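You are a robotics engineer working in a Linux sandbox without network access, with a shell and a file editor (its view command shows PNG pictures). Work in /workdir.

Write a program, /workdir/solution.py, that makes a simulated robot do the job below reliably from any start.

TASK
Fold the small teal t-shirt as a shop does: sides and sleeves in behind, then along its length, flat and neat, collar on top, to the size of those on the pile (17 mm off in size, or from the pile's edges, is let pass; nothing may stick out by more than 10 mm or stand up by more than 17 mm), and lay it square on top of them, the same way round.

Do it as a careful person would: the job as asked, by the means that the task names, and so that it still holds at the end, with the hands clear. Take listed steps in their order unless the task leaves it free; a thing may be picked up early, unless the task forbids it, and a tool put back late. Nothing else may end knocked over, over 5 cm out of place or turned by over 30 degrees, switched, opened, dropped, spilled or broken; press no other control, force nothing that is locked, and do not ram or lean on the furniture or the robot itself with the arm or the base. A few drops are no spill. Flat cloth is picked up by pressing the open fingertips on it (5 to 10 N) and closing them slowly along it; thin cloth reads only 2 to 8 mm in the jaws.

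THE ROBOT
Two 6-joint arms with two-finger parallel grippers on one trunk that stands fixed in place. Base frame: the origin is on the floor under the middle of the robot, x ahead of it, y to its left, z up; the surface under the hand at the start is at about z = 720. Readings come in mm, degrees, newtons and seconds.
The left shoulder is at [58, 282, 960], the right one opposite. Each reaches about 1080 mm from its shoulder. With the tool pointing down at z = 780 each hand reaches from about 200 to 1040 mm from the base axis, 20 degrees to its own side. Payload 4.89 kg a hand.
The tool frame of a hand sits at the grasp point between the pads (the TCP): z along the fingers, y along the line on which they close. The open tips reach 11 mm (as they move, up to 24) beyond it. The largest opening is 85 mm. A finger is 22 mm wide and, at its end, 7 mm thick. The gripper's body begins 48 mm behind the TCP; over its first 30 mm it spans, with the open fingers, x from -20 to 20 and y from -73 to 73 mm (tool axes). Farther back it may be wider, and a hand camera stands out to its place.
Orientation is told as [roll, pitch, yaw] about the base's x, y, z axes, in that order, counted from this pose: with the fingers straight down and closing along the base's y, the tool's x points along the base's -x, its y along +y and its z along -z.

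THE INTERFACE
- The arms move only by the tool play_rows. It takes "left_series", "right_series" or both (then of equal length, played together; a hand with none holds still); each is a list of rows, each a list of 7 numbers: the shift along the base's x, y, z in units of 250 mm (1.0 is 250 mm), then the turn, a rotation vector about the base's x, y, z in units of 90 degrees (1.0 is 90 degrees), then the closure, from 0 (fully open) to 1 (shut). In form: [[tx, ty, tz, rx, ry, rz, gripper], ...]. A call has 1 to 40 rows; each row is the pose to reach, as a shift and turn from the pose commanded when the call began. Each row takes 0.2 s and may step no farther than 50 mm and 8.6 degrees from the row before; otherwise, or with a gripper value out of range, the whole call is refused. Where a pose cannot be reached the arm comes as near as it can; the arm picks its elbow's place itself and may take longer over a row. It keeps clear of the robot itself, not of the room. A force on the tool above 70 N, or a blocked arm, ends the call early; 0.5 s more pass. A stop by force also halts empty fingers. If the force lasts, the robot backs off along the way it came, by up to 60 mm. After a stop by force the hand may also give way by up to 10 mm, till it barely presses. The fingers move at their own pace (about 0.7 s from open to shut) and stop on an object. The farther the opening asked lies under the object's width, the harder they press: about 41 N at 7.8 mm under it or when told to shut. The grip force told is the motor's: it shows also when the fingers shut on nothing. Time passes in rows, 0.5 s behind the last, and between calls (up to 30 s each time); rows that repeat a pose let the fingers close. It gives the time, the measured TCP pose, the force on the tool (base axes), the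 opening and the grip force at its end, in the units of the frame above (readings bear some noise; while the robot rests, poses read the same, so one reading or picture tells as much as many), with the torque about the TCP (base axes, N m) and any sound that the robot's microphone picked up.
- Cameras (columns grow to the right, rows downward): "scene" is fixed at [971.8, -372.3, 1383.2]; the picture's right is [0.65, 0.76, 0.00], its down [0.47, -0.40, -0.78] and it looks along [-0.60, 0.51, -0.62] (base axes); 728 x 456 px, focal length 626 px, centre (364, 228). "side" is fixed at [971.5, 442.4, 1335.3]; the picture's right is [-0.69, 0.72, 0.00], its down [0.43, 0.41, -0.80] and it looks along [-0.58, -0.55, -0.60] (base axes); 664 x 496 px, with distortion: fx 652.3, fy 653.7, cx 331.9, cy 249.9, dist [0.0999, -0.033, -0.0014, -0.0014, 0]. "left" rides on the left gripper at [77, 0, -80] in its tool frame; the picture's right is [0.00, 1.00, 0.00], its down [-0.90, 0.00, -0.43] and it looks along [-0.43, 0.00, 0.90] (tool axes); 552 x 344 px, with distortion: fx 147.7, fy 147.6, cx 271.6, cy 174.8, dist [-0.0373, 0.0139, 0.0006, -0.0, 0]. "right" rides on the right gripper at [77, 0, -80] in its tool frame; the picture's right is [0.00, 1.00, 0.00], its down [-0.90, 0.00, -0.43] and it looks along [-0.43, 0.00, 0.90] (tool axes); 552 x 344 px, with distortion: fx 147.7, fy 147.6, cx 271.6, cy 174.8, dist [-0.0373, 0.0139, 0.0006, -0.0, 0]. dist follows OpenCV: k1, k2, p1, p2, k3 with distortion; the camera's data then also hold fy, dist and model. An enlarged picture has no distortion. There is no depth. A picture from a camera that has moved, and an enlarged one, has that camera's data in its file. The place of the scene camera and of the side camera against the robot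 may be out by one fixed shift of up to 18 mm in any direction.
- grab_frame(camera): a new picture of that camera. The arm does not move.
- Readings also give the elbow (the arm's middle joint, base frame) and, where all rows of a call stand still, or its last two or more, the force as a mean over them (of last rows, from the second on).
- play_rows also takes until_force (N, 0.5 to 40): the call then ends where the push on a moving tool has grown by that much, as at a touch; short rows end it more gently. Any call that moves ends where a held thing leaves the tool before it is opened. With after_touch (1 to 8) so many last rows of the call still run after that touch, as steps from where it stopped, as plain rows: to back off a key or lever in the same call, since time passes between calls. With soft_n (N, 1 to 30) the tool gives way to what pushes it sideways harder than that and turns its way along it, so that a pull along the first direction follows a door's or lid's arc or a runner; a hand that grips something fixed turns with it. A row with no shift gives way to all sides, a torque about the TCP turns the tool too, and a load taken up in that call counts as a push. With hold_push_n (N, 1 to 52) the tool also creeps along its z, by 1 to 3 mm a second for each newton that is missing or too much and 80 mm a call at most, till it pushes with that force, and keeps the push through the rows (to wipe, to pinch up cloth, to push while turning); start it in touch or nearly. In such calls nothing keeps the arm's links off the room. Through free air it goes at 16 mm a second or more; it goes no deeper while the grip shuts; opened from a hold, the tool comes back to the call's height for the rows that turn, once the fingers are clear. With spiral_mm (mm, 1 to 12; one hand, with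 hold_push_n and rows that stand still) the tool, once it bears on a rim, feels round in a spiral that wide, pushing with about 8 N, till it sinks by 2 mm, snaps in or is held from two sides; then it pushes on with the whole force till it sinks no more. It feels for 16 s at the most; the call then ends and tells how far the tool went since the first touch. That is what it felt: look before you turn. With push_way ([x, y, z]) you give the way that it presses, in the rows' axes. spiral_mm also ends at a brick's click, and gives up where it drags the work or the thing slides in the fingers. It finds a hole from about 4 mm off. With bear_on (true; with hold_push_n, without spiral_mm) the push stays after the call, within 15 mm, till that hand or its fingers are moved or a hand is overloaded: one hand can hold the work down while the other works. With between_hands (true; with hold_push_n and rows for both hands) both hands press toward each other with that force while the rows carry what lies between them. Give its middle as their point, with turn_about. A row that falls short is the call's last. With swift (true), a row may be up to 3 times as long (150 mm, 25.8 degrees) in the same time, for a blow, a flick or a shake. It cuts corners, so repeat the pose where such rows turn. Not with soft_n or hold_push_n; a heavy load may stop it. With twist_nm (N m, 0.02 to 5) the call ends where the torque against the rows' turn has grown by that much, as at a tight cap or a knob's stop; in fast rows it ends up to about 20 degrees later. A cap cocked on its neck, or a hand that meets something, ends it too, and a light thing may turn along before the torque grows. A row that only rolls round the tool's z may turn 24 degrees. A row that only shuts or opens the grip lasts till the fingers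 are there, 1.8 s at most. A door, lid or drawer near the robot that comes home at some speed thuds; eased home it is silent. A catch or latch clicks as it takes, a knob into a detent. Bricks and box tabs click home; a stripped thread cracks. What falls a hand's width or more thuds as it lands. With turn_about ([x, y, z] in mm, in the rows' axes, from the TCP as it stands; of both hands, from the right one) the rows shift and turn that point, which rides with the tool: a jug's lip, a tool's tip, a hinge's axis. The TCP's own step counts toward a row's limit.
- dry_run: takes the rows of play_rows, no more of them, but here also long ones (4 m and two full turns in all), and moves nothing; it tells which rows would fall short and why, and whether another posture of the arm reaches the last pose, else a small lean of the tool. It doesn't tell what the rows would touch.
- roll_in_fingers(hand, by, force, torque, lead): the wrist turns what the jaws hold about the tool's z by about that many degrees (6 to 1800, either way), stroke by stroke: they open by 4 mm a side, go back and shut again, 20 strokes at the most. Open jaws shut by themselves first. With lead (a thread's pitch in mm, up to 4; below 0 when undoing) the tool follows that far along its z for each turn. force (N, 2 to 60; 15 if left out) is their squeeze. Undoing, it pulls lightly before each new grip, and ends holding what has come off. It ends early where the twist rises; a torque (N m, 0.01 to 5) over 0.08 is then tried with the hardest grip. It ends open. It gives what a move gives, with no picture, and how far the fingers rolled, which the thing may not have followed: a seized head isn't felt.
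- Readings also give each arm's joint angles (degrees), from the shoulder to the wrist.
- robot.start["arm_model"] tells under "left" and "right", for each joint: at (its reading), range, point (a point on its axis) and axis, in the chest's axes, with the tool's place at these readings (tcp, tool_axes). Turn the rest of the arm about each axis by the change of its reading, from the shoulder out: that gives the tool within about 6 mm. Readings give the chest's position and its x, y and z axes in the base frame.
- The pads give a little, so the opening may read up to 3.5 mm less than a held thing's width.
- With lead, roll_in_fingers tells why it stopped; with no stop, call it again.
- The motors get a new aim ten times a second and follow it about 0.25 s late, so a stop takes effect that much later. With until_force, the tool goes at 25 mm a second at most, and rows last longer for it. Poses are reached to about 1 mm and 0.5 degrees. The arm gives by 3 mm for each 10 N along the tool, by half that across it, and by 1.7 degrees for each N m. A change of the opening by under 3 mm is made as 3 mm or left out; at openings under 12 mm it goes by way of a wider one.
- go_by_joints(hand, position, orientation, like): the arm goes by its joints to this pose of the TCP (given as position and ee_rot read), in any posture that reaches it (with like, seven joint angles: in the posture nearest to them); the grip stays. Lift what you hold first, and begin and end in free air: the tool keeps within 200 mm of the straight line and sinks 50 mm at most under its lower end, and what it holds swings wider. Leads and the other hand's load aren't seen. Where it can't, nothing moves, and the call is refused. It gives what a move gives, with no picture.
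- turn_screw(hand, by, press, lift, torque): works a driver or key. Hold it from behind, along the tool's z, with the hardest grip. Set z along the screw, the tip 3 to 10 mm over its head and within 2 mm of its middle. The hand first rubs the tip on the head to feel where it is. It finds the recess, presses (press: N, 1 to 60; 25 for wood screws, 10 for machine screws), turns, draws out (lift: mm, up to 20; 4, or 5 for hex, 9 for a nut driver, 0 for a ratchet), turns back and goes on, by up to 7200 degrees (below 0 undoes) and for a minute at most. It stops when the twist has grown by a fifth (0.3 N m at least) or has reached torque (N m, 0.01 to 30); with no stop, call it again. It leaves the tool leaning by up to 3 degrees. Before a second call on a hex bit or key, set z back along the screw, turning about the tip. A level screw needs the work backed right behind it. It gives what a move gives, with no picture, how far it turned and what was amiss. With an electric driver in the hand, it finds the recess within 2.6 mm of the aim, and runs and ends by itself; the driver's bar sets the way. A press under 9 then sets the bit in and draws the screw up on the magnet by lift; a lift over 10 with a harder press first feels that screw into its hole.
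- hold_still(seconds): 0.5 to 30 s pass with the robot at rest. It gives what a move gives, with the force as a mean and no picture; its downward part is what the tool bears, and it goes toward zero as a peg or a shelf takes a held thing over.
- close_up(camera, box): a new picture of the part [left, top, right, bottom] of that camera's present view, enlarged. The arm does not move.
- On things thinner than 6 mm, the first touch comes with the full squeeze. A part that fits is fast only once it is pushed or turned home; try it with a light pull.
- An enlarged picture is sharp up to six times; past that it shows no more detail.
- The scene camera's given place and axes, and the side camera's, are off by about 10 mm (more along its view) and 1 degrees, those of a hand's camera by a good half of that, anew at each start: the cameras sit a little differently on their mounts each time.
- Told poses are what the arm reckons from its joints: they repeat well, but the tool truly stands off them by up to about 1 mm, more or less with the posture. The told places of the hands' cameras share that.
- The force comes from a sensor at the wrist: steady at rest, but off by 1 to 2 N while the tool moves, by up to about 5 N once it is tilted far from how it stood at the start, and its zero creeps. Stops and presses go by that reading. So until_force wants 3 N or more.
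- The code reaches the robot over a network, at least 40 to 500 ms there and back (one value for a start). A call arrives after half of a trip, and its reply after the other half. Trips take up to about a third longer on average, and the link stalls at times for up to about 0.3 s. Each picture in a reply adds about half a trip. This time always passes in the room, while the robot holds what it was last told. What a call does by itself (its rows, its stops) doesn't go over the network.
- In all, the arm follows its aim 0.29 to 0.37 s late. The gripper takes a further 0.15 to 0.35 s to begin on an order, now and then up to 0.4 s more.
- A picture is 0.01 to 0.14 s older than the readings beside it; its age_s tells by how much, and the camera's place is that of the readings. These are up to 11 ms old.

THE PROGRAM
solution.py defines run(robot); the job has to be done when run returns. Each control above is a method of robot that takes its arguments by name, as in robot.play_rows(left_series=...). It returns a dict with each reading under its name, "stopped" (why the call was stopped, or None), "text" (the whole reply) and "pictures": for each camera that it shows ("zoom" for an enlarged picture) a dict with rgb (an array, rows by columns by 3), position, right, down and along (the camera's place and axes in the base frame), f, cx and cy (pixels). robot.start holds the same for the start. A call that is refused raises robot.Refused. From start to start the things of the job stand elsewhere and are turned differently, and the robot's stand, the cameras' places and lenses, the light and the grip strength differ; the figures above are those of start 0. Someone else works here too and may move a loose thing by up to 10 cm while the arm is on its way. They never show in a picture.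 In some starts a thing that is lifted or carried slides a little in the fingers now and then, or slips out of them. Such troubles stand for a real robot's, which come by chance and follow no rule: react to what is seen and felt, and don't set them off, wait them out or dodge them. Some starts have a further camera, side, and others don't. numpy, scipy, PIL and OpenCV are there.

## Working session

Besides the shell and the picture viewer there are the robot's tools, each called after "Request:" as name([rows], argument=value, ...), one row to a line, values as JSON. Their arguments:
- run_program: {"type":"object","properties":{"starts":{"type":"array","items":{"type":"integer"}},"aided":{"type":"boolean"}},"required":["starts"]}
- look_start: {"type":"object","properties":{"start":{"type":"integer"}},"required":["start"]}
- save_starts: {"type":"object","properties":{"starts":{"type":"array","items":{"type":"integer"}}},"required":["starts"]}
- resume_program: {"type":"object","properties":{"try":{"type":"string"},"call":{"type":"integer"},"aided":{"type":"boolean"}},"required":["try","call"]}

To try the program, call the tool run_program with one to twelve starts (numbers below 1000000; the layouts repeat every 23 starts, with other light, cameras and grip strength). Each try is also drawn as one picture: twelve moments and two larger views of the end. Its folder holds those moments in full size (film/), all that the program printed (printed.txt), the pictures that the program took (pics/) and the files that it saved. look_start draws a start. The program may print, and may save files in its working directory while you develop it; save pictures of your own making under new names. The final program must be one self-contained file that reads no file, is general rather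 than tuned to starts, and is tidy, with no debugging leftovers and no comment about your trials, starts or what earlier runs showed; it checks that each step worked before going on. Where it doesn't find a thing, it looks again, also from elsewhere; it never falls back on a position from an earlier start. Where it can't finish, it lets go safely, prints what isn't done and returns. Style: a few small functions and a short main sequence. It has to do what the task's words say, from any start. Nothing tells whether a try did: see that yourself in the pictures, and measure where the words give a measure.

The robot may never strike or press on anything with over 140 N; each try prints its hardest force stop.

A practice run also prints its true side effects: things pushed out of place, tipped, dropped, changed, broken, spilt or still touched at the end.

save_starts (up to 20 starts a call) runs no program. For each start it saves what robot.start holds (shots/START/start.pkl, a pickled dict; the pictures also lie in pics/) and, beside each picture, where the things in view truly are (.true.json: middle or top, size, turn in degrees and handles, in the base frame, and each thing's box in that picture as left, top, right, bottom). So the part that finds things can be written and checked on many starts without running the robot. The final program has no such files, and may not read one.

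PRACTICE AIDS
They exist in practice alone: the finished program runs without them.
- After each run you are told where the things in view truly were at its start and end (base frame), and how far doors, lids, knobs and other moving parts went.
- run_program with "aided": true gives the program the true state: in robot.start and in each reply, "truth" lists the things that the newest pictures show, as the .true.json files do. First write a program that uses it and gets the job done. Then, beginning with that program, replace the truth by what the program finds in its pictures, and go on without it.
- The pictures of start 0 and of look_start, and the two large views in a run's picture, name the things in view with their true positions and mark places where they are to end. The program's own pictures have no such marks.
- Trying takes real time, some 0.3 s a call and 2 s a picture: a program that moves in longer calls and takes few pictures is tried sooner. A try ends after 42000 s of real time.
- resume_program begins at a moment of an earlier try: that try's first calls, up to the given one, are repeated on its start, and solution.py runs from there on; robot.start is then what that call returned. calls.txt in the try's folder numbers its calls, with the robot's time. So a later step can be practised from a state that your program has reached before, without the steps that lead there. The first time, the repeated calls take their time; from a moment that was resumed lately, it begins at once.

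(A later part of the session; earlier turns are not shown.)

Request:
run_program(starts=[7,8,11,12,14,15,16,17,19,20,21,22], aided=true)

```text
start 7: the program ran to its end; ended at 285 s after 130 calls; force stops 0; side effects: none; picture: runs/018_start7/film.png
truly, at the start (base frame, mm): small teal t-shirt middle [811.0, 45.0, 746.0], its own corners (two of the hem, then the upper outer ends) [[828.0, 36.0, 721.0], [802.0, 98.0, 721.0], [785.0, 137.0, 725.0], [866.0, -37.0, 721.0]], the middle of its top edge [827.0, 159.0, 721.0], 24% lying open; folded t-shirt middle [842.0, -223.0, 772.0], turned -81.0 degrees; folded t-shirt middle [842.0, -218.0, 751.0], turned -80.0 degrees; folded t-shirt middle [849.0, -222.0, 730.0], turned -83.0 degrees; walnut peg middle [800.0, 424.0, 737.0], turned -90.0 degrees; raised panel middle [697.0, 475.0, 729.0], turned -90.0 degrees; raised panel middle [605.0, 475.0, 729.0], turned -90.0 degrees; walnut peg middle [800.0, 470.0, 737.0], turned -90.0 degrees; walnut peg middle [850.0, 424.0, 737.0], turned -90.0 degrees; walnut peg middle [800.0, 516.0, 737.0], turned -90.0 degrees; peg holder middle [825.0, 470.0, 729.0], turned -90.0 degrees; walnut peg middle [850.0, 470.0, 737.0], turned -90.0 degrees; walnut peg middle [850.0, 516.0, 737.0], turned -90.0 degrees
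truly, at the end (base frame, mm): small teal t-shirt middle [831.0, -225.0, 794.0], its own corners (two of the hem, then the upper outer ends) [[923.0, -115.0, 786.0], [927.0, -271.0, 794.0], [897.0, -250.0, 792.0], [873.0, -255.0, 800.0]], the middle of its top edge [946.0, -198.0, 784.0], 31% lying open; folded t-shirt middle [842.0, -223.0, 772.0], turned -81.0 degrees; folded t-shirt middle [842.0, -218.0, 751.0], turned -80.0 degrees; walnut peg middle [800.0, 516.0, 737.0], turned -90.0 degrees; walnut peg middle [800.0, 470.0, 737.0], turned -90.0 degrees; walnut peg middle [850.0, 516.0, 737.0], turned -90.0 degrees; walnut peg middle [850.0, 470.0, 737.0], turned -90.0 degrees; walnut peg middle [800.0, 424.0, 737.0], turned -90.0 degrees; folded t-shirt middle [849.0, -222.0, 730.0], turned -83.0 degrees; peg holder middle [825.0, 470.0, 729.0], turned -90.0 degrees; walnut peg middle [850.0, 424.0, 737.0], turned -90.0 degrees; raised panel middle [697.0, 475.0, 729.0], turned -90.0 degrees; raised panel middle [605.0, 475.0, 729.0], turned -90.0 degrees

start 8: the program ran to its end; ended at 294 s after 131 calls; force stops 0; side effects: none; picture: runs/018_start8/film.png
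truly, at the start (base frame, mm): small teal t-shirt middle [676.0, 181.0, 746.0], its own corners (two of the hem, then the upper outer ends) [[693.0, 174.0, 721.0], [661.0, 232.0, 721.0], [640.0, 269.0, 725.0], [740.0, 105.0, 721.0]], the middle of its top edge [679.0, 296.0, 721.0], 24% lying open; folded t-shirt middle [686.0, -173.0, 772.0], turned -84.0 degrees; walnut peg middle [650.0, 524.0, 737.0], turned -90.0 degrees; folded t-shirt middle [687.0, -168.0, 751.0], turned -83.0 degrees; walnut peg middle [700.0, 524.0, 737.0], turned -90.0 degrees; raised panel middle [547.0, 575.0, 729.0], turned -90.0 degrees; folded t-shirt middle [694.0, -175.0, 730.0], turned -86.0 degrees; walnut peg middle [650.0, 570.0, 737.0], turned -90.0 degrees; raised panel middle [455.0, 575.0, 729.0], turned -90.0 degrees; peg holder middle [675.0, 570.0, 729.0], turned -90.0 degrees; walnut peg middle [700.0, 570.0, 737.0], turned -90.0 degrees; walnut peg middle [650.0, 616.0, 737.0], turned -90.0 degrees; walnut peg middle [700.0, 616.0, 737.0], turned -90.0 degrees
truly, at the end (base frame, mm): small teal t-shirt middle [665.0, -188.0, 795.0], its own corners (two of the hem, then the upper outer ends) [[767.0, -125.0, 790.0], [702.0, -280.0, 730.0], [727.0, -247.0, 786.0], [689.0, -189.0, 790.0]], the middle of its top edge [784.0, -173.0, 784.0], 30% lying open; folded t-shirt middle [686.0, -173.0, 772.0], turned -84.0 degrees; folded t-shirt middle [687.0, -168.0, 751.0], turned -83.0 degrees; walnut peg middle [700.0, 570.0, 737.0], turned -90.0 degrees; walnut peg middle [650.0, 524.0, 737.0], turned -90.0 degrees; folded t-shirt middle [694.0, -175.0, 730.0], turned -86.0 degrees; peg holder middle [675.0, 570.0, 729.0], turned -90.0 degrees; walnut peg middle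 [700.0, 524.0, 737.0], turned -90.0 degrees

start 11: the program ran to its end; ended at 273 s after 130 calls; force stops 0; side effects: none; picture: runs/018_start11/film.png
truly, at the start (base frame, mm): small teal t-shirt middle [598.0, -149.0, 746.0], its own corners (two of the hem, then the upper outer ends) [[612.0, -162.0, 721.0], [604.0, -95.0, 721.0], [599.0, -54.0, 725.0], [628.0, -243.0, 721.0]], the middle of its top edge [645.0, -43.0, 721.0], 24% lying open; folded t-shirt middle [663.0, -503.0, 772.0], turned -95.0 degrees; folded t-shirt middle [662.0, -506.0, 751.0], turned -94.0 degrees; walnut peg middle [600.0, 224.0, 737.0], turned -90.0 degrees; folded t-shirt middle [667.0, -514.0, 730.0], turned -97.0 degrees; walnut peg middle [650.0, 224.0, 737.0], turned -90.0 degrees; walnut peg middle [600.0, 270.0, 737.0], turned -90.0 degrees; walnut peg middle [650.0, 270.0, 737.0], turned -90.0 degrees; raised panel middle [497.0, 275.0, 729.0], turned -90.0 degrees; peg holder middle [625.0, 270.0, 729.0], turned -90.0 degrees; walnut peg middle [600.0, 316.0, 737.0], turned -90.0 degrees; walnut peg middle [650.0, 316.0, 737.0], turned -90.0 degrees; raised panel middle [405.0, 275.0, 729.0], turned -90.0 degrees
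truly, at the end (base frame, mm): small teal t-shirt middle [637.0, -499.0, 801.0], its own corners (two of the hem, then the upper outer ends) [[719.0, -451.0, 791.0], [691.0, -539.0, 789.0], [672.0, -504.0, 788.0], [682.0, -485.0, 794.0]], the middle of its top edge [740.0, -486.0, 785.0], 26% lying open; folded t-shirt middle [663.0, -503.0, 772.0], turned -95.0 degrees; walnut peg middle [600.0, 316.0, 737.0], turned -90.0 degrees; folded t-shirt middle [662.0, -506.0, 751.0], turned -94.0 degrees; walnut peg middle [600.0, 270.0, 737.0], turned -90.0 degrees; walnut peg middle [650.0, 316.0, 737.0], turned -90.0 degrees; walnut peg middle [650.0, 270.0, 737.0], turned -90.0 degrees; walnut peg middle [600.0, 224.0, 737.0], turned -90.0 degrees; peg holder middle [625.0, 270.0, 729.0], turned -90.0 degrees; walnut peg middle [650.0, 224.0, 737.0], turned -90.0 degrees; folded t-shirt middle [667.0, -514.0, 730.0], turned -97.0 degrees; raised panel middle [497.0, 275.0, 729.0], turned -90.0 degrees; raised panel middle [405.0, 275.0, 729.0], turned -90.0 degrees

start 12: the program ran to its end; ended at 273 s after 131 calls; force stops 0; side effects: none; picture: runs/018_start12/film.png
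truly, at the start (base frame, mm): small teal t-shirt middle [760.0, 11.0, 746.0], its own corners (two of the hem, then the upper outer ends) [[779.0, 11.0, 721.0], [726.0, 52.0, 721.0], [692.0, 77.0, 725.0], [848.0, -33.0, 721.0]], the middle of its top edge [717.0, 118.0, 721.0], 24% lying open; folded t-shirt middle [752.0, -337.0, 772.0], turned -76.0 degrees; folded t-shirt middle [752.0, -334.0, 751.0], turned -75.0 degrees; folded t-shirt middle [760.0, -336.0, 730.0], turned -78.0 degrees; raised panel middle [555.0, 425.0, 729.0], turned -90.0 degrees; raised panel middle [647.0, 425.0, 729.0], turned -90.0 degrees; walnut peg middle [750.0, 374.0, 737.0], turned -90.0 degrees
truly, at the end (base frame, mm): small teal t-shirt middle [741.0, -348.0, 794.0], its own corners (two of the hem, then the upper outer ends) [[802.0, -268.0, 788.0], [824.0, -404.0, 790.0], [821.0, -387.0, 783.0], [769.0, -296.0, 792.0]], the middle of its top edge [860.0, -312.0, 784.0], 31% lying open; folded t-shirt middle [752.0, -337.0, 772.0], turned -76.0 degrees; folded t-shirt middle [752.0, -334.0, 751.0], turned -75.0 degrees; walnut peg middle [750.0, 466.0, 737.0], turned -90.0 degrees; walnut peg middle [750.0, 420.0, 737.0], turned -90.0 degrees; walnut peg middle [800.0, 466.0, 737.0], turned -90.0 degrees; walnut peg middle [800.0, 420.0, 737.0], turned -90.0 degrees; walnut peg middle [750.0, 374.0, 737.0], turned -90.0 degrees; folded t-shirt middle [760.0, -336.0, 730.0], turned -78.0 degrees; peg holder middle [775.0, 420.0, 729.0], turned -90.0 degrees; walnut peg middle [800.0, 374.0, 737.0], turned -90.0 degrees; raised panel middle [647.0, 425.0, 729.0], turned -90.0 degrees; raised panel middle [555.0, 425.0, 729.0], turned -90.0 degrees

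start 14: the program ran to its end; ended at 278 s after 131 calls; force stops 0; side effects: none; picture: runs/018_start14/film.png
truly, at the start (base frame, mm): small teal t-shirt middle [685.0, 25.0, 746.0], its own corners (two of the hem, then the upper outer ends) [[704.0, 21.0, 721.0], [662.0, 73.0, 721.0], [636.0, 106.0, 725.0], [761.0, -39.0, 721.0]], the middle of its top edge [670.0, 139.0, 721.0], 24% lying open; folded t-shirt middle [573.0, -240.0, 772.0], turned -80.0 degrees; folded t-shirt middle [574.0, -235.0, 751.0], turned -79.0 degrees; folded t-shirt middle [581.0, -240.0, 730.0], turned -82.0 degrees; walnut peg middle [650.0, 474.0, 737.0], turned -90.0 degrees; raised panel middle [547.0, 525.0, 729.0], turned -90.0 degrees; raised panel middle [455.0, 525.0, 729.0], turned -90.0 degrees; walnut peg middle [700.0, 474.0, 737.0], turned -90.0 degrees; walnut peg middle [650.0, 520.0, 737.0], turned -90.0 degrees; peg holder middle [675.0, 520.0, 729.0], turned -90.0 degrees; walnut peg middle [700.0, 520.0, 737.0], turned -90.0 degrees; walnut peg middle [650.0, 566.0, 737.0], turned -90.0 degrees; walnut peg middle [700.0, 566.0, 737.0], turned -90.0 degrees
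truly, at the end (base frame, mm): small teal t-shirt middle [565.0, -250.0, 796.0], its own corners (two of the hem, then the upper outer ends) [[636.0, -185.0, 787.0], [671.0, -319.0, 786.0], [632.0, -253.0, 786.0], [606.0, -266.0, 802.0]], the middle of its top edge [678.0, -230.0, 784.0], 29% lying open; folded t-shirt middle [573.0, -240.0, 772.0], turned -81.0 degrees; folded t-shirt middle [574.0, -235.0, 751.0], turned -79.0 degrees; walnut peg middle [650.0, 566.0, 737.0], turned -90.0 degrees; walnut peg middle [650.0, 520.0, 737.0], turned -90.0 degrees; walnut peg middle [700.0, 566.0, 737.0], turned -90.0 degrees; walnut peg middle [650.0, 474.0, 737.0], turned -90.0 degrees; walnut peg middle [700.0, 520.0, 737.0], turned -90.0 degrees; folded t-shirt middle [581.0, -240.0, 730.0], turned -82.0 degrees; walnut peg middle [700.0, 474.0, 737.0], turned -90.0 degrees; peg holder middle [675.0, 520.0, 729.0], turned -90.0 degrees; raised panel middle [547.0, 525.0, 729.0], turned -90.0 degrees; raised panel middle [455.0, 525.0, 729.0], turned -90.0 degrees

start 15: the program ran to its end; ended at 312 s after 130 calls; force stops 0; side effects: none; picture: runs/018_start15/film.png
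truly, at the start (base frame, mm): small teal t-shirt middle [719.0, 147.0, 746.0], its own corners (two of the hem, then the upper outer ends) [[738.0, 148.0, 721.0], [683.0, 187.0, 721.0], [649.0, 211.0, 725.0], [810.0, 107.0, 721.0]], the middle of its top edge [672.0, 252.0, 721.0], 24% lying open; folded t-shirt middle [707.0, -79.0, 772.0], turned -57.0 degrees; folded t-shirt middle [704.0, -84.0, 751.0], turned -56.0 degrees; folded t-shirt middle [713.0, -86.0, 730.0], turned -59.0 degrees; raised panel middle [505.0, 625.0, 729.0], turned -90.0 degrees; walnut peg middle [700.0, 574.0, 737.0], turned -90.0 degrees; raised panel middle [597.0, 625.0, 729.0], turned -90.0 degrees; walnut peg middle [750.0, 574.0, 737.0], turned -90.0 degrees; walnut peg middle [700.0, 620.0, 737.0], turned -90.0 degrees; peg holder middle [725.0, 620.0, 729.0], turned -90.0 degrees; walnut peg middle [750.0, 620.0, 737.0], turned -90.0 degrees; walnut peg middle [700.0, 666.0, 737.0], turned -90.0 degrees
truly, at the end (base frame, mm): small teal t-shirt middle [694.0, -104.0, 796.0], its own corners (two of the hem, then the upper outer ends) [[726.0, -43.0, 785.0], [755.0, -165.0, 736.0], [786.0, -146.0, 774.0], [745.0, -94.0, 793.0]], the middle of its top edge [790.0, -18.0, 784.0], 31% lying open; folded t-shirt middle [709.0, -81.0, 772.0], turned -60.0 degrees; folded t-shirt middle [706.0, -86.0, 751.0], turned -58.0 degrees; walnut peg middle [700.0, 666.0, 737.0], turned -90.0 degrees; walnut peg middle [700.0, 620.0, 737.0], turned -90.0 degrees; walnut peg middle [750.0, 666.0, 737.0], turned -90.0 degrees; walnut peg middle [750.0, 620.0, 737.0], turned -90.0 degrees; folded t-shirt middle [714.0, -87.0, 730.0], turned -60.0 degrees; walnut peg middle [700.0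, 574.0, 737.0], turned -90.0 degrees; peg holder middle [725.0, 620.0, 729.0], turned -90.0 degrees; walnut peg middle [750.0, 574.0, 737.0], turned -90.0 degrees; raised panel middle [597.0, 625.0, 729.0], turned -90.0 degrees; raised panel middle [505.0, 625.0, 729.0], turned -90.0 degrees

start 16: the program ran to its end; ended at 299 s after 143 calls; force stops 0; side effects: none; picture: runs/018_start16/film.png
truly, at the start (base frame, mm): small teal t-shirt middle [655.0, 136.0, 746.0], its own corners (two of the hem, then the upper outer ends) [[672.0, 128.0, 721.0], [645.0, 189.0, 721.0], [627.0, 227.0, 725.0], [713.0, 55.0, 721.0]], the middle of its top edge [668.0, 251.0, 721.0], 24% lying open; walnut peg middle [700.0, 474.0, 737.0], turned -90.0 degrees; walnut peg middle [700.0, 520.0, 737.0], turned -90.0 degrees; walnut peg middle [750.0, 474.0, 737.0], turned -90.0 degrees; raised panel middle [597.0, 525.0, 729.0], turned -90.0 degrees; walnut peg middle [750.0, 520.0, 737.0], turned -90.0 degrees; peg holder middle [725.0, 520.0, 729.0], turned -90.0 degrees; walnut peg middle [700.0, 566.0, 737.0], turned -90.0 degrees; raised panel middle [505.0, 525.0, 729.0], turned -90.0 degrees; walnut peg middle [750.0, 566.0, 737.0], turned -90.0 degrees; folded t-shirt middle [690.0, -203.0, 772.0], turned -70.0 degrees; folded t-shirt middle [689.0, -206.0, 751.0], turned -69.0 degrees; folded t-shirt middle [697.0, -207.0, 730.0], turned -72.0 degrees
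truly, at the end (base frame, mm): small teal t-shirt middle [680.0, -219.0, 795.0], its own corners (two of the hem, then the upper outer ends) [[752.0, -150.0, 786.0], [785.0, -248.0, 789.0], [766.0, -263.0, 801.0], [719.0, -211.0, 787.0]], the middle of its top edge [792.0, -180.0, 784.0], 30% lying open; folded t-shirt middle [690.0, -203.0, 772.0], turned -70.0 degrees; folded t-shirt middle [689.0, -206.0, 751.0], turned -69.0 degrees; walnut peg middle [700.0, 566.0, 737.0], turned -90.0 degrees; walnut peg middle [700.0, 520.0, 737.0], turned -90.0 degrees; walnut peg middle [750.0, 566.0, 737.0], turned -90.0 degrees; folded t-shirt middle [697.0, -207.0, 730.0], turned -72.0 degrees; walnut peg middle [750.0, 520.0, 737.0], turned -90.0 degrees; walnut peg middle [700.0, 474.0, 737.0], turned -90.0 degrees; peg holder middle [725.0, 520.0, 729.0], turned -90.0 degrees; walnut peg middle [750.0, 474.0, 737.0], turned -90.0 degrees; raised panel middle [597.0, 525.0, 729.0], turned -90.0 degrees; raised panel middle [505.0, 525.0, 729.0], turned -90.0 degrees

start 17: the program ran to its end; ended at 273 s after 132 calls; force stops 0; side effects: none; picture: runs/018_start17/film.png
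truly, at the start (base frame, mm): small teal t-shirt middle [595.0, -114.0, 746.0], its own corners (two of the hem, then the upper outer ends) [[614.0, -119.0, 721.0], [573.0, -65.0, 721.0], [547.0, -32.0, 725.0], [670.0, -179.0, 721.0]], the middle of its top edge [581.0, 0.0, 721.0], 24% lying open; folded t-shirt middle [639.0, -384.0, 772.0], turned -117.0 degrees; folded t-shirt middle [635.0, -379.0, 751.0], turned -116.0 degrees; folded t-shirt middle [638.0, -387.0, 730.0], turned -118.0 degrees; walnut peg middle [650.0, 274.0, 737.0], turned -90.0 degrees; walnut peg middle [700.0, 274.0, 737.0], turned -90.0 degrees; walnut peg middle [650.0, 320.0, 737.0], turned -90.0 degrees; raised panel middle [547.0, 325.0, 729.0], turned -90.0 degrees; raised panel middle [455.0, 325.0, 729.0], turned -90.0 degrees; walnut peg middle [700.0, 320.0, 737.0], turned -90.0 degrees; peg holder middle [675.0, 320.0, 729.0], turned -90.0 degrees; walnut peg middle [650.0, 366.0, 737.0], turned -90.0 degrees; walnut peg middle [700.0, 366.0, 737.0], turned -90.0 degrees
truly, at the end (base frame, mm): small teal t-shirt middle [629.0, -379.0, 794.0], its own corners (two of the hem, then the upper outer ends) [[728.0, -379.0, 788.0], [680.0, -457.0, 788.0], [665.0, -427.0, 790.0], [683.0, -395.0, 798.0]], the middle of its top edge [736.0, -435.0, 784.0], 30% lying open; folded t-shirt middle [639.0, -384.0, 772.0], turned -117.0 degrees; folded t-shirt middle [635.0, -379.0, 751.0], turned -116.0 degrees; walnut peg middle [650.0, 366.0, 737.0], turned -90.0 degrees; walnut peg middle [650.0, 320.0, 737.0], turned -90.0 degrees; walnut peg middle [700.0, 366.0, 737.0], turned -90.0 degrees; walnut peg middle [700.0, 320.0, 737.0], turned -90.0 degrees; folded t-shirt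 middle [638.0, -387.0, 730.0], turned -118.0 degrees; walnut peg middle [650.0, 274.0, 737.0], turned -90.0 degrees; peg holder middle [675.0, 320.0, 729.0], turned -90.0 degrees; walnut peg middle [700.0, 274.0, 737.0], turned -90.0 degrees; raised panel middle [547.0, 325.0, 729.0], turned -90.0 degrees; raised panel middle [455.0, 325.0, 729.0], turned -90.0 degrees

start 19: the program ran to its end; ended at 274 s after 135 calls; force stops 0; side effects: none; picture: runs/018_start19/film.png
truly, at the start (base frame, mm): small teal t-shirt middle [643.0, -96.0, 746.0], its own corners (two of the hem, then the upper outer ends) [[660.0, -102.0, 721.0], [625.0, -45.0, 721.0], [603.0, -10.0, 725.0], [710.0, -168.0, 721.0]], the middle of its top edge [640.0, 19.0, 721.0], 24% lying open; folded t-shirt middle [757.0, -414.0, 772.0], turned -93.0 degrees; folded t-shirt middle [756.0, -416.0, 751.0], turned -92.0 degrees; walnut peg middle [700.0, 324.0, 737.0], turned -90.0 degrees; walnut peg middle [750.0, 324.0, 737.0], turned -90.0 degrees; walnut peg middle [700.0, 370.0, 737.0], turned -90.0 degrees; folded t-shirt middle [762.0, -424.0, 730.0], turned -95.0 degrees; walnut peg middle [750.0, 370.0, 737.0], turned -90.0 degrees; peg holder middle [725.0, 370.0, 729.0], turned -90.0 degrees; walnut peg middle [700.0, 416.0, 737.0], turned -90.0 degrees; raised panel middle [597.0, 375.0, 729.0], turned -90.0 degrees; walnut peg middle [750.0, 416.0, 737.0], turned -90.0 degrees; raised panel middle [505.0, 375.0, 729.0], turned -90.0 degrees
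truly, at the end (base frame, mm): small teal t-shirt middle [746.0, -413.0, 800.0], its own corners (two of the hem, then the upper outer ends) [[809.0, -366.0, 785.0], [782.0, -474.0, 784.0], [792.0, -456.0, 783.0], [775.0, -400.0, 787.0]], the middle of its top edge [855.0, -416.0, 789.0], 29% lying open; folded t-shirt middle [757.0, -414.0, 772.0], turned -93.0 degrees; walnut peg middle [700.0, 370.0, 737.0], turned -90.0 degrees; folded t-shirt middle [756.0, -416.0, 751.0], turned -92.0 degrees; walnut peg middle [700.0, 324.0, 737.0], turned -90.0 degrees; walnut peg middle [750.0, 370.0, 737.0], turned -90.0 degrees; walnut peg middle [750.0, 416.0, 737.0], turned -90.0 degrees; walnut peg middle [750.0, 324.0, 737.0], turned -90.0 degrees; peg holder middle [725.0, 370.0, 729.0], turned -90.0 degrees; folded t-shirt middle [762.0, -424.0, 730.0], turned -95.0 degrees; raised panel middle [597.0, 375.0, 729.0], turned -90.0 degrees; raised panel middle [505.0, 375.0, 729.0], turned -90.0 degrees

start 20: the program ran to its end; ended at 329 s after 130 calls; force stops 0; side effects: none; picture: runs/018_start20/film.png
truly, at the start (base frame, mm): small teal t-shirt middle [731.0, 65.0, 746.0], its own corners (two of the hem, then the upper outer ends) [[750.0, 61.0, 721.0], [708.0, 113.0, 721.0], [682.0, 146.0, 725.0], [807.0, 1.0, 721.0]], the middle of its top edge [715.0, 179.0, 721.0], 24% lying open; folded t-shirt middle [767.0, -172.0, 772.0], turned -102.0 degrees; folded t-shirt middle [764.0, -179.0, 751.0], turned -101.0 degrees; folded t-shirt middle [769.0, -184.0, 730.0], turned -103.0 degrees
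truly, at the end (base frame, mm): small teal t-shirt middle [754.0, -173.0, 796.0], its own corners (two of the hem, then the upper outer ends) [[843.0, -132.0, 788.0], [817.0, -254.0, 791.0], [804.0, -193.0, 800.0], [785.0, -199.0, 809.0]], the middle of its top edge [875.0, -190.0, 784.0], 31% lying open; folded t-shirt middle [767.0, -172.0, 772.0], turned -102.0 degrees; folded t-shirt middle [764.0, -179.0, 751.0], turned -101.0 degrees; walnut peg middle [800.0, 566.0, 737.0], turned -90.0 degrees; walnut peg middle [800.0, 520.0, 737.0], turned -90.0 degrees; walnut peg middle [850.0, 566.0, 737.0], turned -90.0 degrees; walnut peg middle [850.0, 520.0, 737.0], turned -90.0 degrees; folded t-shirt middle [769.0, -184.0, 730.0], turned -103.0 degrees; walnut peg middle [800.0, 474.0, 737.0], turned -90.0 degrees; peg holder middle [825.0, 520.0, 729.0], turned -90.0 degrees; walnut peg middle [850.0, 474.0, 737.0], turned -90.0 degrees; raised panel middle [697.0, 525.0, 729.0], turned -90.0 degrees; raised panel middle [605.0, 525.0, 729.0], turned -90.0 degrees

start 21: the program ran to its end; ended at 290 s after 131 calls; force stops 0; side effects: none; picture: runs/018_start21/film.png
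truly, at the start (base frame, mm): small teal t-shirt middle [659.0, -21.0, 746.0], its own corners (two of the hem, then the upper outer ends) [[675.0, -33.0, 721.0], [658.0, 32.0, 721.0], [647.0, 73.0, 725.0], [702.0, -111.0, 721.0]], the middle of its top edge [692.0, 89.0, 721.0], 24% lying open; folded t-shirt middle [650.0, -293.0, 772.0], turned -90.0 degrees; folded t-shirt middle [651.0, -292.0, 751.0], turned -88.0 degrees; folded t-shirt middle [655.0, -299.0, 730.0], turned -91.0 degrees; walnut peg middle [650.0, 374.0, 737.0], turned -90.0 degrees; walnut peg middle [700.0, 374.0, 737.0], turned -90.0 degrees; raised panel middle [547.0, 425.0, 729.0], turned -90.0 degrees; walnut peg middle [650.0, 420.0, 737.0], turned -90.0 degrees; raised panel middle [455.0, 425.0, 729.0], turned -90.0 degrees; peg holder middle [675.0, 420.0, 729.0], turned -90.0 degrees; walnut peg middle [700.0, 420.0, 737.0], turned -90.0 degrees; walnut peg middle [650.0, 466.0, 737.0], turned -90.0 degrees; walnut peg middle [700.0, 466.0, 737.0], turned -90.0 degrees
truly, at the end (base frame, mm): small teal t-shirt middle [630.0, -293.0, 795.0], its own corners (two of the hem, then the upper outer ends) [[726.0, -202.0, 785.0], [699.0, -356.0, 796.0], [684.0, -358.0, 797.0], [681.0, -340.0, 809.0]], the middle of its top edge [745.0, -287.0, 784.0], 31% lying open; folded t-shirt middle [650.0, -293.0, 772.0], turned -90.0 degrees; folded t-shirt middle [651.0, -292.0, 751.0], turned -88.0 degrees; walnut peg middle [650.0, 466.0, 737.0], turned -90.0 degrees; walnut peg middle [650.0, 420.0, 737.0], turned -90.0 degrees; walnut peg middle [700.0, 466.0, 737.0], turned -90.0 degrees; folded t-shirt middle [655.0, -299.0, 730.0], turned -91.0 degrees; walnut peg middle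 [700.0, 420.0, 737.0], turned -90.0 degrees; walnut peg middle [650.0, 374.0, 737.0], turned -90.0 degrees; peg holder middle [675.0, 420.0, 729.0], turned -90.0 degrees; walnut peg middle [700.0, 374.0, 737.0], turned -90.0 degrees; raised panel middle [547.0, 425.0, 729.0], turned -90.0 degrees; raised panel middle [455.0, 425.0, 729.0], turned -90.0 degrees

start 22: the program ran to its end; ended at 309 s after 131 calls; force stops 0; side effects: none; picture: runs/018_start22/film.png
truly, at the start (base frame, mm): small teal t-shirt middle [692.0, -17.0, 746.0], its own corners (two of the hem, then the upper outer ends) [[708.0, -27.0, 721.0], [686.0, 36.0, 721.0], [673.0, 76.0, 725.0], [741.0, -103.0, 721.0]], the middle of its top edge [716.0, 95.0, 721.0], 24% lying open; folded t-shirt middle [683.0, -360.0, 772.0], turned -77.0 degrees; folded t-shirt middle [683.0, -356.0, 751.0], turned -76.0 degrees; folded t-shirt middle [691.0, -359.0, 730.0], turned -79.0 degrees; raised panel middle [555.0, 425.0, 729.0], turned -90.0 degrees; walnut peg middle [750.0, 374.0, 737.0], turned -90.0 degrees; raised panel middle [647.0, 425.0, 729.0], turned -90.0 degrees; walnut peg middle [750.0, 420.0, 737.0], turned -90.0 degrees; walnut peg middle [800.0, 374.0, 737.0], turned -90.0 degrees; peg holder middle [775.0, 420.0, 729.0], turned -90.0 degrees; walnut peg middle [800.0, 420.0, 737.0], turned -90.0 degrees; walnut peg middle [750.0, 466.0, 737.0], turned -90.0 degrees; walnut peg middle [800.0, 466.0, 737.0], turned -90.0 degrees
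truly, at the end (base frame, mm): small teal t-shirt middle [674.0, -364.0, 795.0], its own corners (two of the hem, then the upper outer ends) [[760.0, -293.0, 789.0], [778.0, -392.0, 795.0], [748.0, -378.0, 793.0], [701.0, -395.0, 805.0]], the middle of its top edge [782.0, -331.0, 784.0], 28% lying open; folded t-shirt middle [684.0, -360.0, 772.0], turned -77.0 degrees; folded t-shirt middle [683.0, -356.0, 751.0], turned -76.0 degrees; walnut peg middle [750.0, 420.0, 737.0], turned -90.0 degrees; walnut peg middle [750.0, 466.0, 737.0], turned -90.0 degrees; walnut peg middle [750.0, 374.0, 737.0], turned -90.0 degrees; walnut peg middle [800.0, 420.0, 737.0], turned -90.0 degrees; walnut peg middle [800.0, 466.0, 737.0], turned -90.0 degrees; folded t-shirt middle [691.0, -359.0, 730.0], turned -79.0 degrees; walnut peg middle [800.0, 374.0, 737.0], turned -90.0 degrees; peg holder middle [775.0, 420.0, 729.0], turned -90.0 degrees; raised panel middle [647.0, 425.0, 729.0], turned -90.0 degrees; raised panel middle [555.0, 425.0, 729.0], turned -90.0 degrees
```

```bash
cd /workdir/dev; grep -H PRINT ../runs/018_start*/log.txt | cut -c1-200; for s in 7 8 11 12 14 15 16 17 19 20 21 22; do echo s$s $(grep -o 'top [0-9.]*' ../runs/018_start$s/log.txt | tail -1) $(grep -e '= far' -e pile_height ../runs/018_start$s/log.txt | cut -c1-24) $(grep -o '^[0-9]* \[[0-9]*s' ../runs/018_start$s/log.txt | tail -1); done; python3 fin.py 018; cp v.png v2.png; python3 pr.py 018
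```

```text
../runs/018_start12/log.txt:PRINT Not done: the shirt lies on the pile, but is off the pile's size or edges
../runs/018_start15/log.txt:PRINT Not done: the shirt lies on the pile, but is off the pile's size or edges
../runs/018_start19/log.txt:PRINT Not done: the shirt lies on the pile, but is off the pile's size or edges
../runs/018_start21/log.txt:PRINT Not done: the shirt lies on the pile, but is off the pile's size or edges
../runs/018_start7/log.txt:PRINT Not done: the shirt lies on the pile, but is off the pile's size or edges
../runs/018_start8/log.txt:PRINT Not done: the shirt lies on the pile, but is off the pile's size or edges
s7 top 817.0 = pile_height 62.6996 = far 140 130 [6758s
s8 top 817.0 = pile_height 63.8803 = far 140 131 [6727s
s11 top 833.0 = pile_height 63.6357 = far 85 130 [6439s
s12 top 813.0 = pile_height 58.4798 = far 140 131 [6349s
s14 top 820.0 = pile_height 61.9790 = far 140 131 [6436s
s15 top 824.0 = pile_height 65.3300 = far 140 130 [7002s
s16 top 818.0 = pile_height 63.1757 = far 140 143 [6957s
s17 top 815.0 = pile_height 63.9297 = far 140 132 [6426s
s19 top 829.0 = pile_height 61.7769 = far 95 135 [6436s
s20 top 822.0 = pile_height 65.0177 = far 140 130 [7009s
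s21 top 817.0 = pile_height 59.1849 = far 140 131 [6784s
s22 top 817.0 = pile_height 59.9448 = far 140 131 [7029s
st   [ 50  80 120 160 200 240 280 330 380 420]
s7 {'station': 40} neck 2  excess [159, 107, 86, 83, 81, 163, 92]
  L1   84   84   82   78   75   77   79   79   76   74
  L    82   82   80   78   75   77   79   81   78   74
  R    93   93   93   97  100  100   98   96   91   89   W  175  176  174  176  176  177  178  177  170  163
  pk  102  100   96   94   87 |   89   95  101  105  106   W  191  196  198  200  194
s8 {'station': 72} neck 6  excess [155, 106, 99, 95, 93, 157, 84]
  L1   98   98   92   92   90   86   86   84   82   83
  L    96   96   92   92   90   86   84   82   80   81
  R    83   87   89   93   97   95   95   95   91   88   W  180  184  182  185  188  182  180  178  172  170
  pk   94   98   98   96   90 |   89   95  101  103  103   W  184  194  200  200  194
s11 {} neck 6  excess [150, 97, 93, 92, 91, 152, 95]
  L1   91   92   90   89   90   89   88   87   88   85
  L    89   90   90   89   90   89   88   87   88   85
  R    90   91   88   84   85   88   87   86   87   84   W  180  182  178  174  176  178  176  174  176  170
  pk   95   96   98   99   96 |   94   93   94   90   87   W  190  190  192  190  184
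s12 {'edge_arc': 62} neck 7  excess [155, 97, 95, 98, 96, 156, 93]
  L1   93   96   98   95   94   95   96   95   91   84
  L    90   95   96   95   96   97   96   95   91   86
  R    85   89   88   91   94   93   92   91   89   84   W  176  184  184  186  190  190  188  186  180  170
  pk   95   99  100  101  100 |   89   91   94   97   98   W  184  190  194  198  198
s14 {'station': 40, 'edge_arc': 62} neck -1  excess [160, 105, 95, 92, 92, 162, 90]
  L1   94   93   90   89   90   91   92   90   85   74
  L    94   95   96   93   94   93   92   90   85   76
  R    89   90   89   86   87   86   85   83   80   79   W  184  186  186  180  182  180  178  174  166  156
  pk   94   95   98   99   98 |   89   90   91   92   91   W  184  186  190  192  190
s15 {} neck 1  excess [157, 100, 87, 83, 76, 161, 91]
  L1   88   84   79   75   68   64   61   56   47   42
  L    86   84   79   75   70   66   61   56   45   32
  R    94   88   88   95   99  100  100  101   99   97   W  180  172  168  170  170  166  162  158  144  130
  pk   84   82   77   73   68 |   90   90  100  107  109   W  174  172  178  180  178
s16 {} neck 0  excess [157, 103, 99, 100, 100, 159, 94]
  L1   96   98   99   99   98   98   94   91   87   81
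  L    96   98   99   99   98   98   94   91   87   81
  R    90   89   89   90   92   89   89   85   81   78   W  186  188  188  190  190  188  184  176  168  160
  pk   96   96   99  101  102 |   90   91   93   94   94   W  186  188  192  196  196
s17 {'edge_roll': 2} neck -2  excess [158, 94, 95, 95, 94, 161, 91]
  L1   94   94   93   94   94   95   93   90   87   84
  L    94   94   93   92   94   95   93   90   87   86
  R    89   91   90   89   91   92   92   89   88   88   W  184  186  184  182  186  188  186  180  176  174
  pk  100  100  101  102  102 |   89   91   88   93   97   W  190  192  190  196  200
s19 {} neck 0  excess [154, 94, 96, 93, 90, 157, 94]
  L1   94   93   91   89   88   88   88   84   83   82
  L    94   93   91   89   88   90   88   86   85   80
  R    93   92   92   92   94   96   95   92   90   86   W  188  186  184  182  182  186  184  178  176  166
  pk   94   97   97   95   90 |   91   94   98  100   98   W  186  192  196  196  188
s20 {} neck 4  excess [158, 106, 95, 94, 94, 158, 100]
  L1   93   93   92   93   93   92   93   92   89   86
  L    93   95   94   94   93   92   93   92   89   86
  R    89   91   93   94   95   95   92   89   85   79   W  182  186  188  188  188  188  186  182  174  166
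  pk   91   93   92   94   95 |   91   99  103  106  107   W  182  192  196  200  202
s21 {'station': 72, 'edge_roll': 2} neck 1  excess [157, 100, 89, 88, 86, 158, 91]
  L1   89   88   86   85   86   84   87   87   58   60
  L    87   86   86   85   86   84   87   87   88   88
  R    87   94   95   96   98   97   96   96   91   87   W  174  180  182  182  184  182  184  184  180  176
  pk  100  104  102  101   94 |   87   92   93   96  100   W  188  196  196  198  194
s22 {} neck 5  excess [152, 100, 93, 92, 91, 153, 96]
  L1   91   91   91   90   89   89   86   87   84   82
  L    91   91   91   90   89   89   88   87   86   84
  R    87   86   87   88   90   91   89   86   81   78   W  178  178  178  178  180  180  178  174  168  162
  pk   95   95   99   98   95 |   87   86   87   92   92   W  182  182  186  190  188
```

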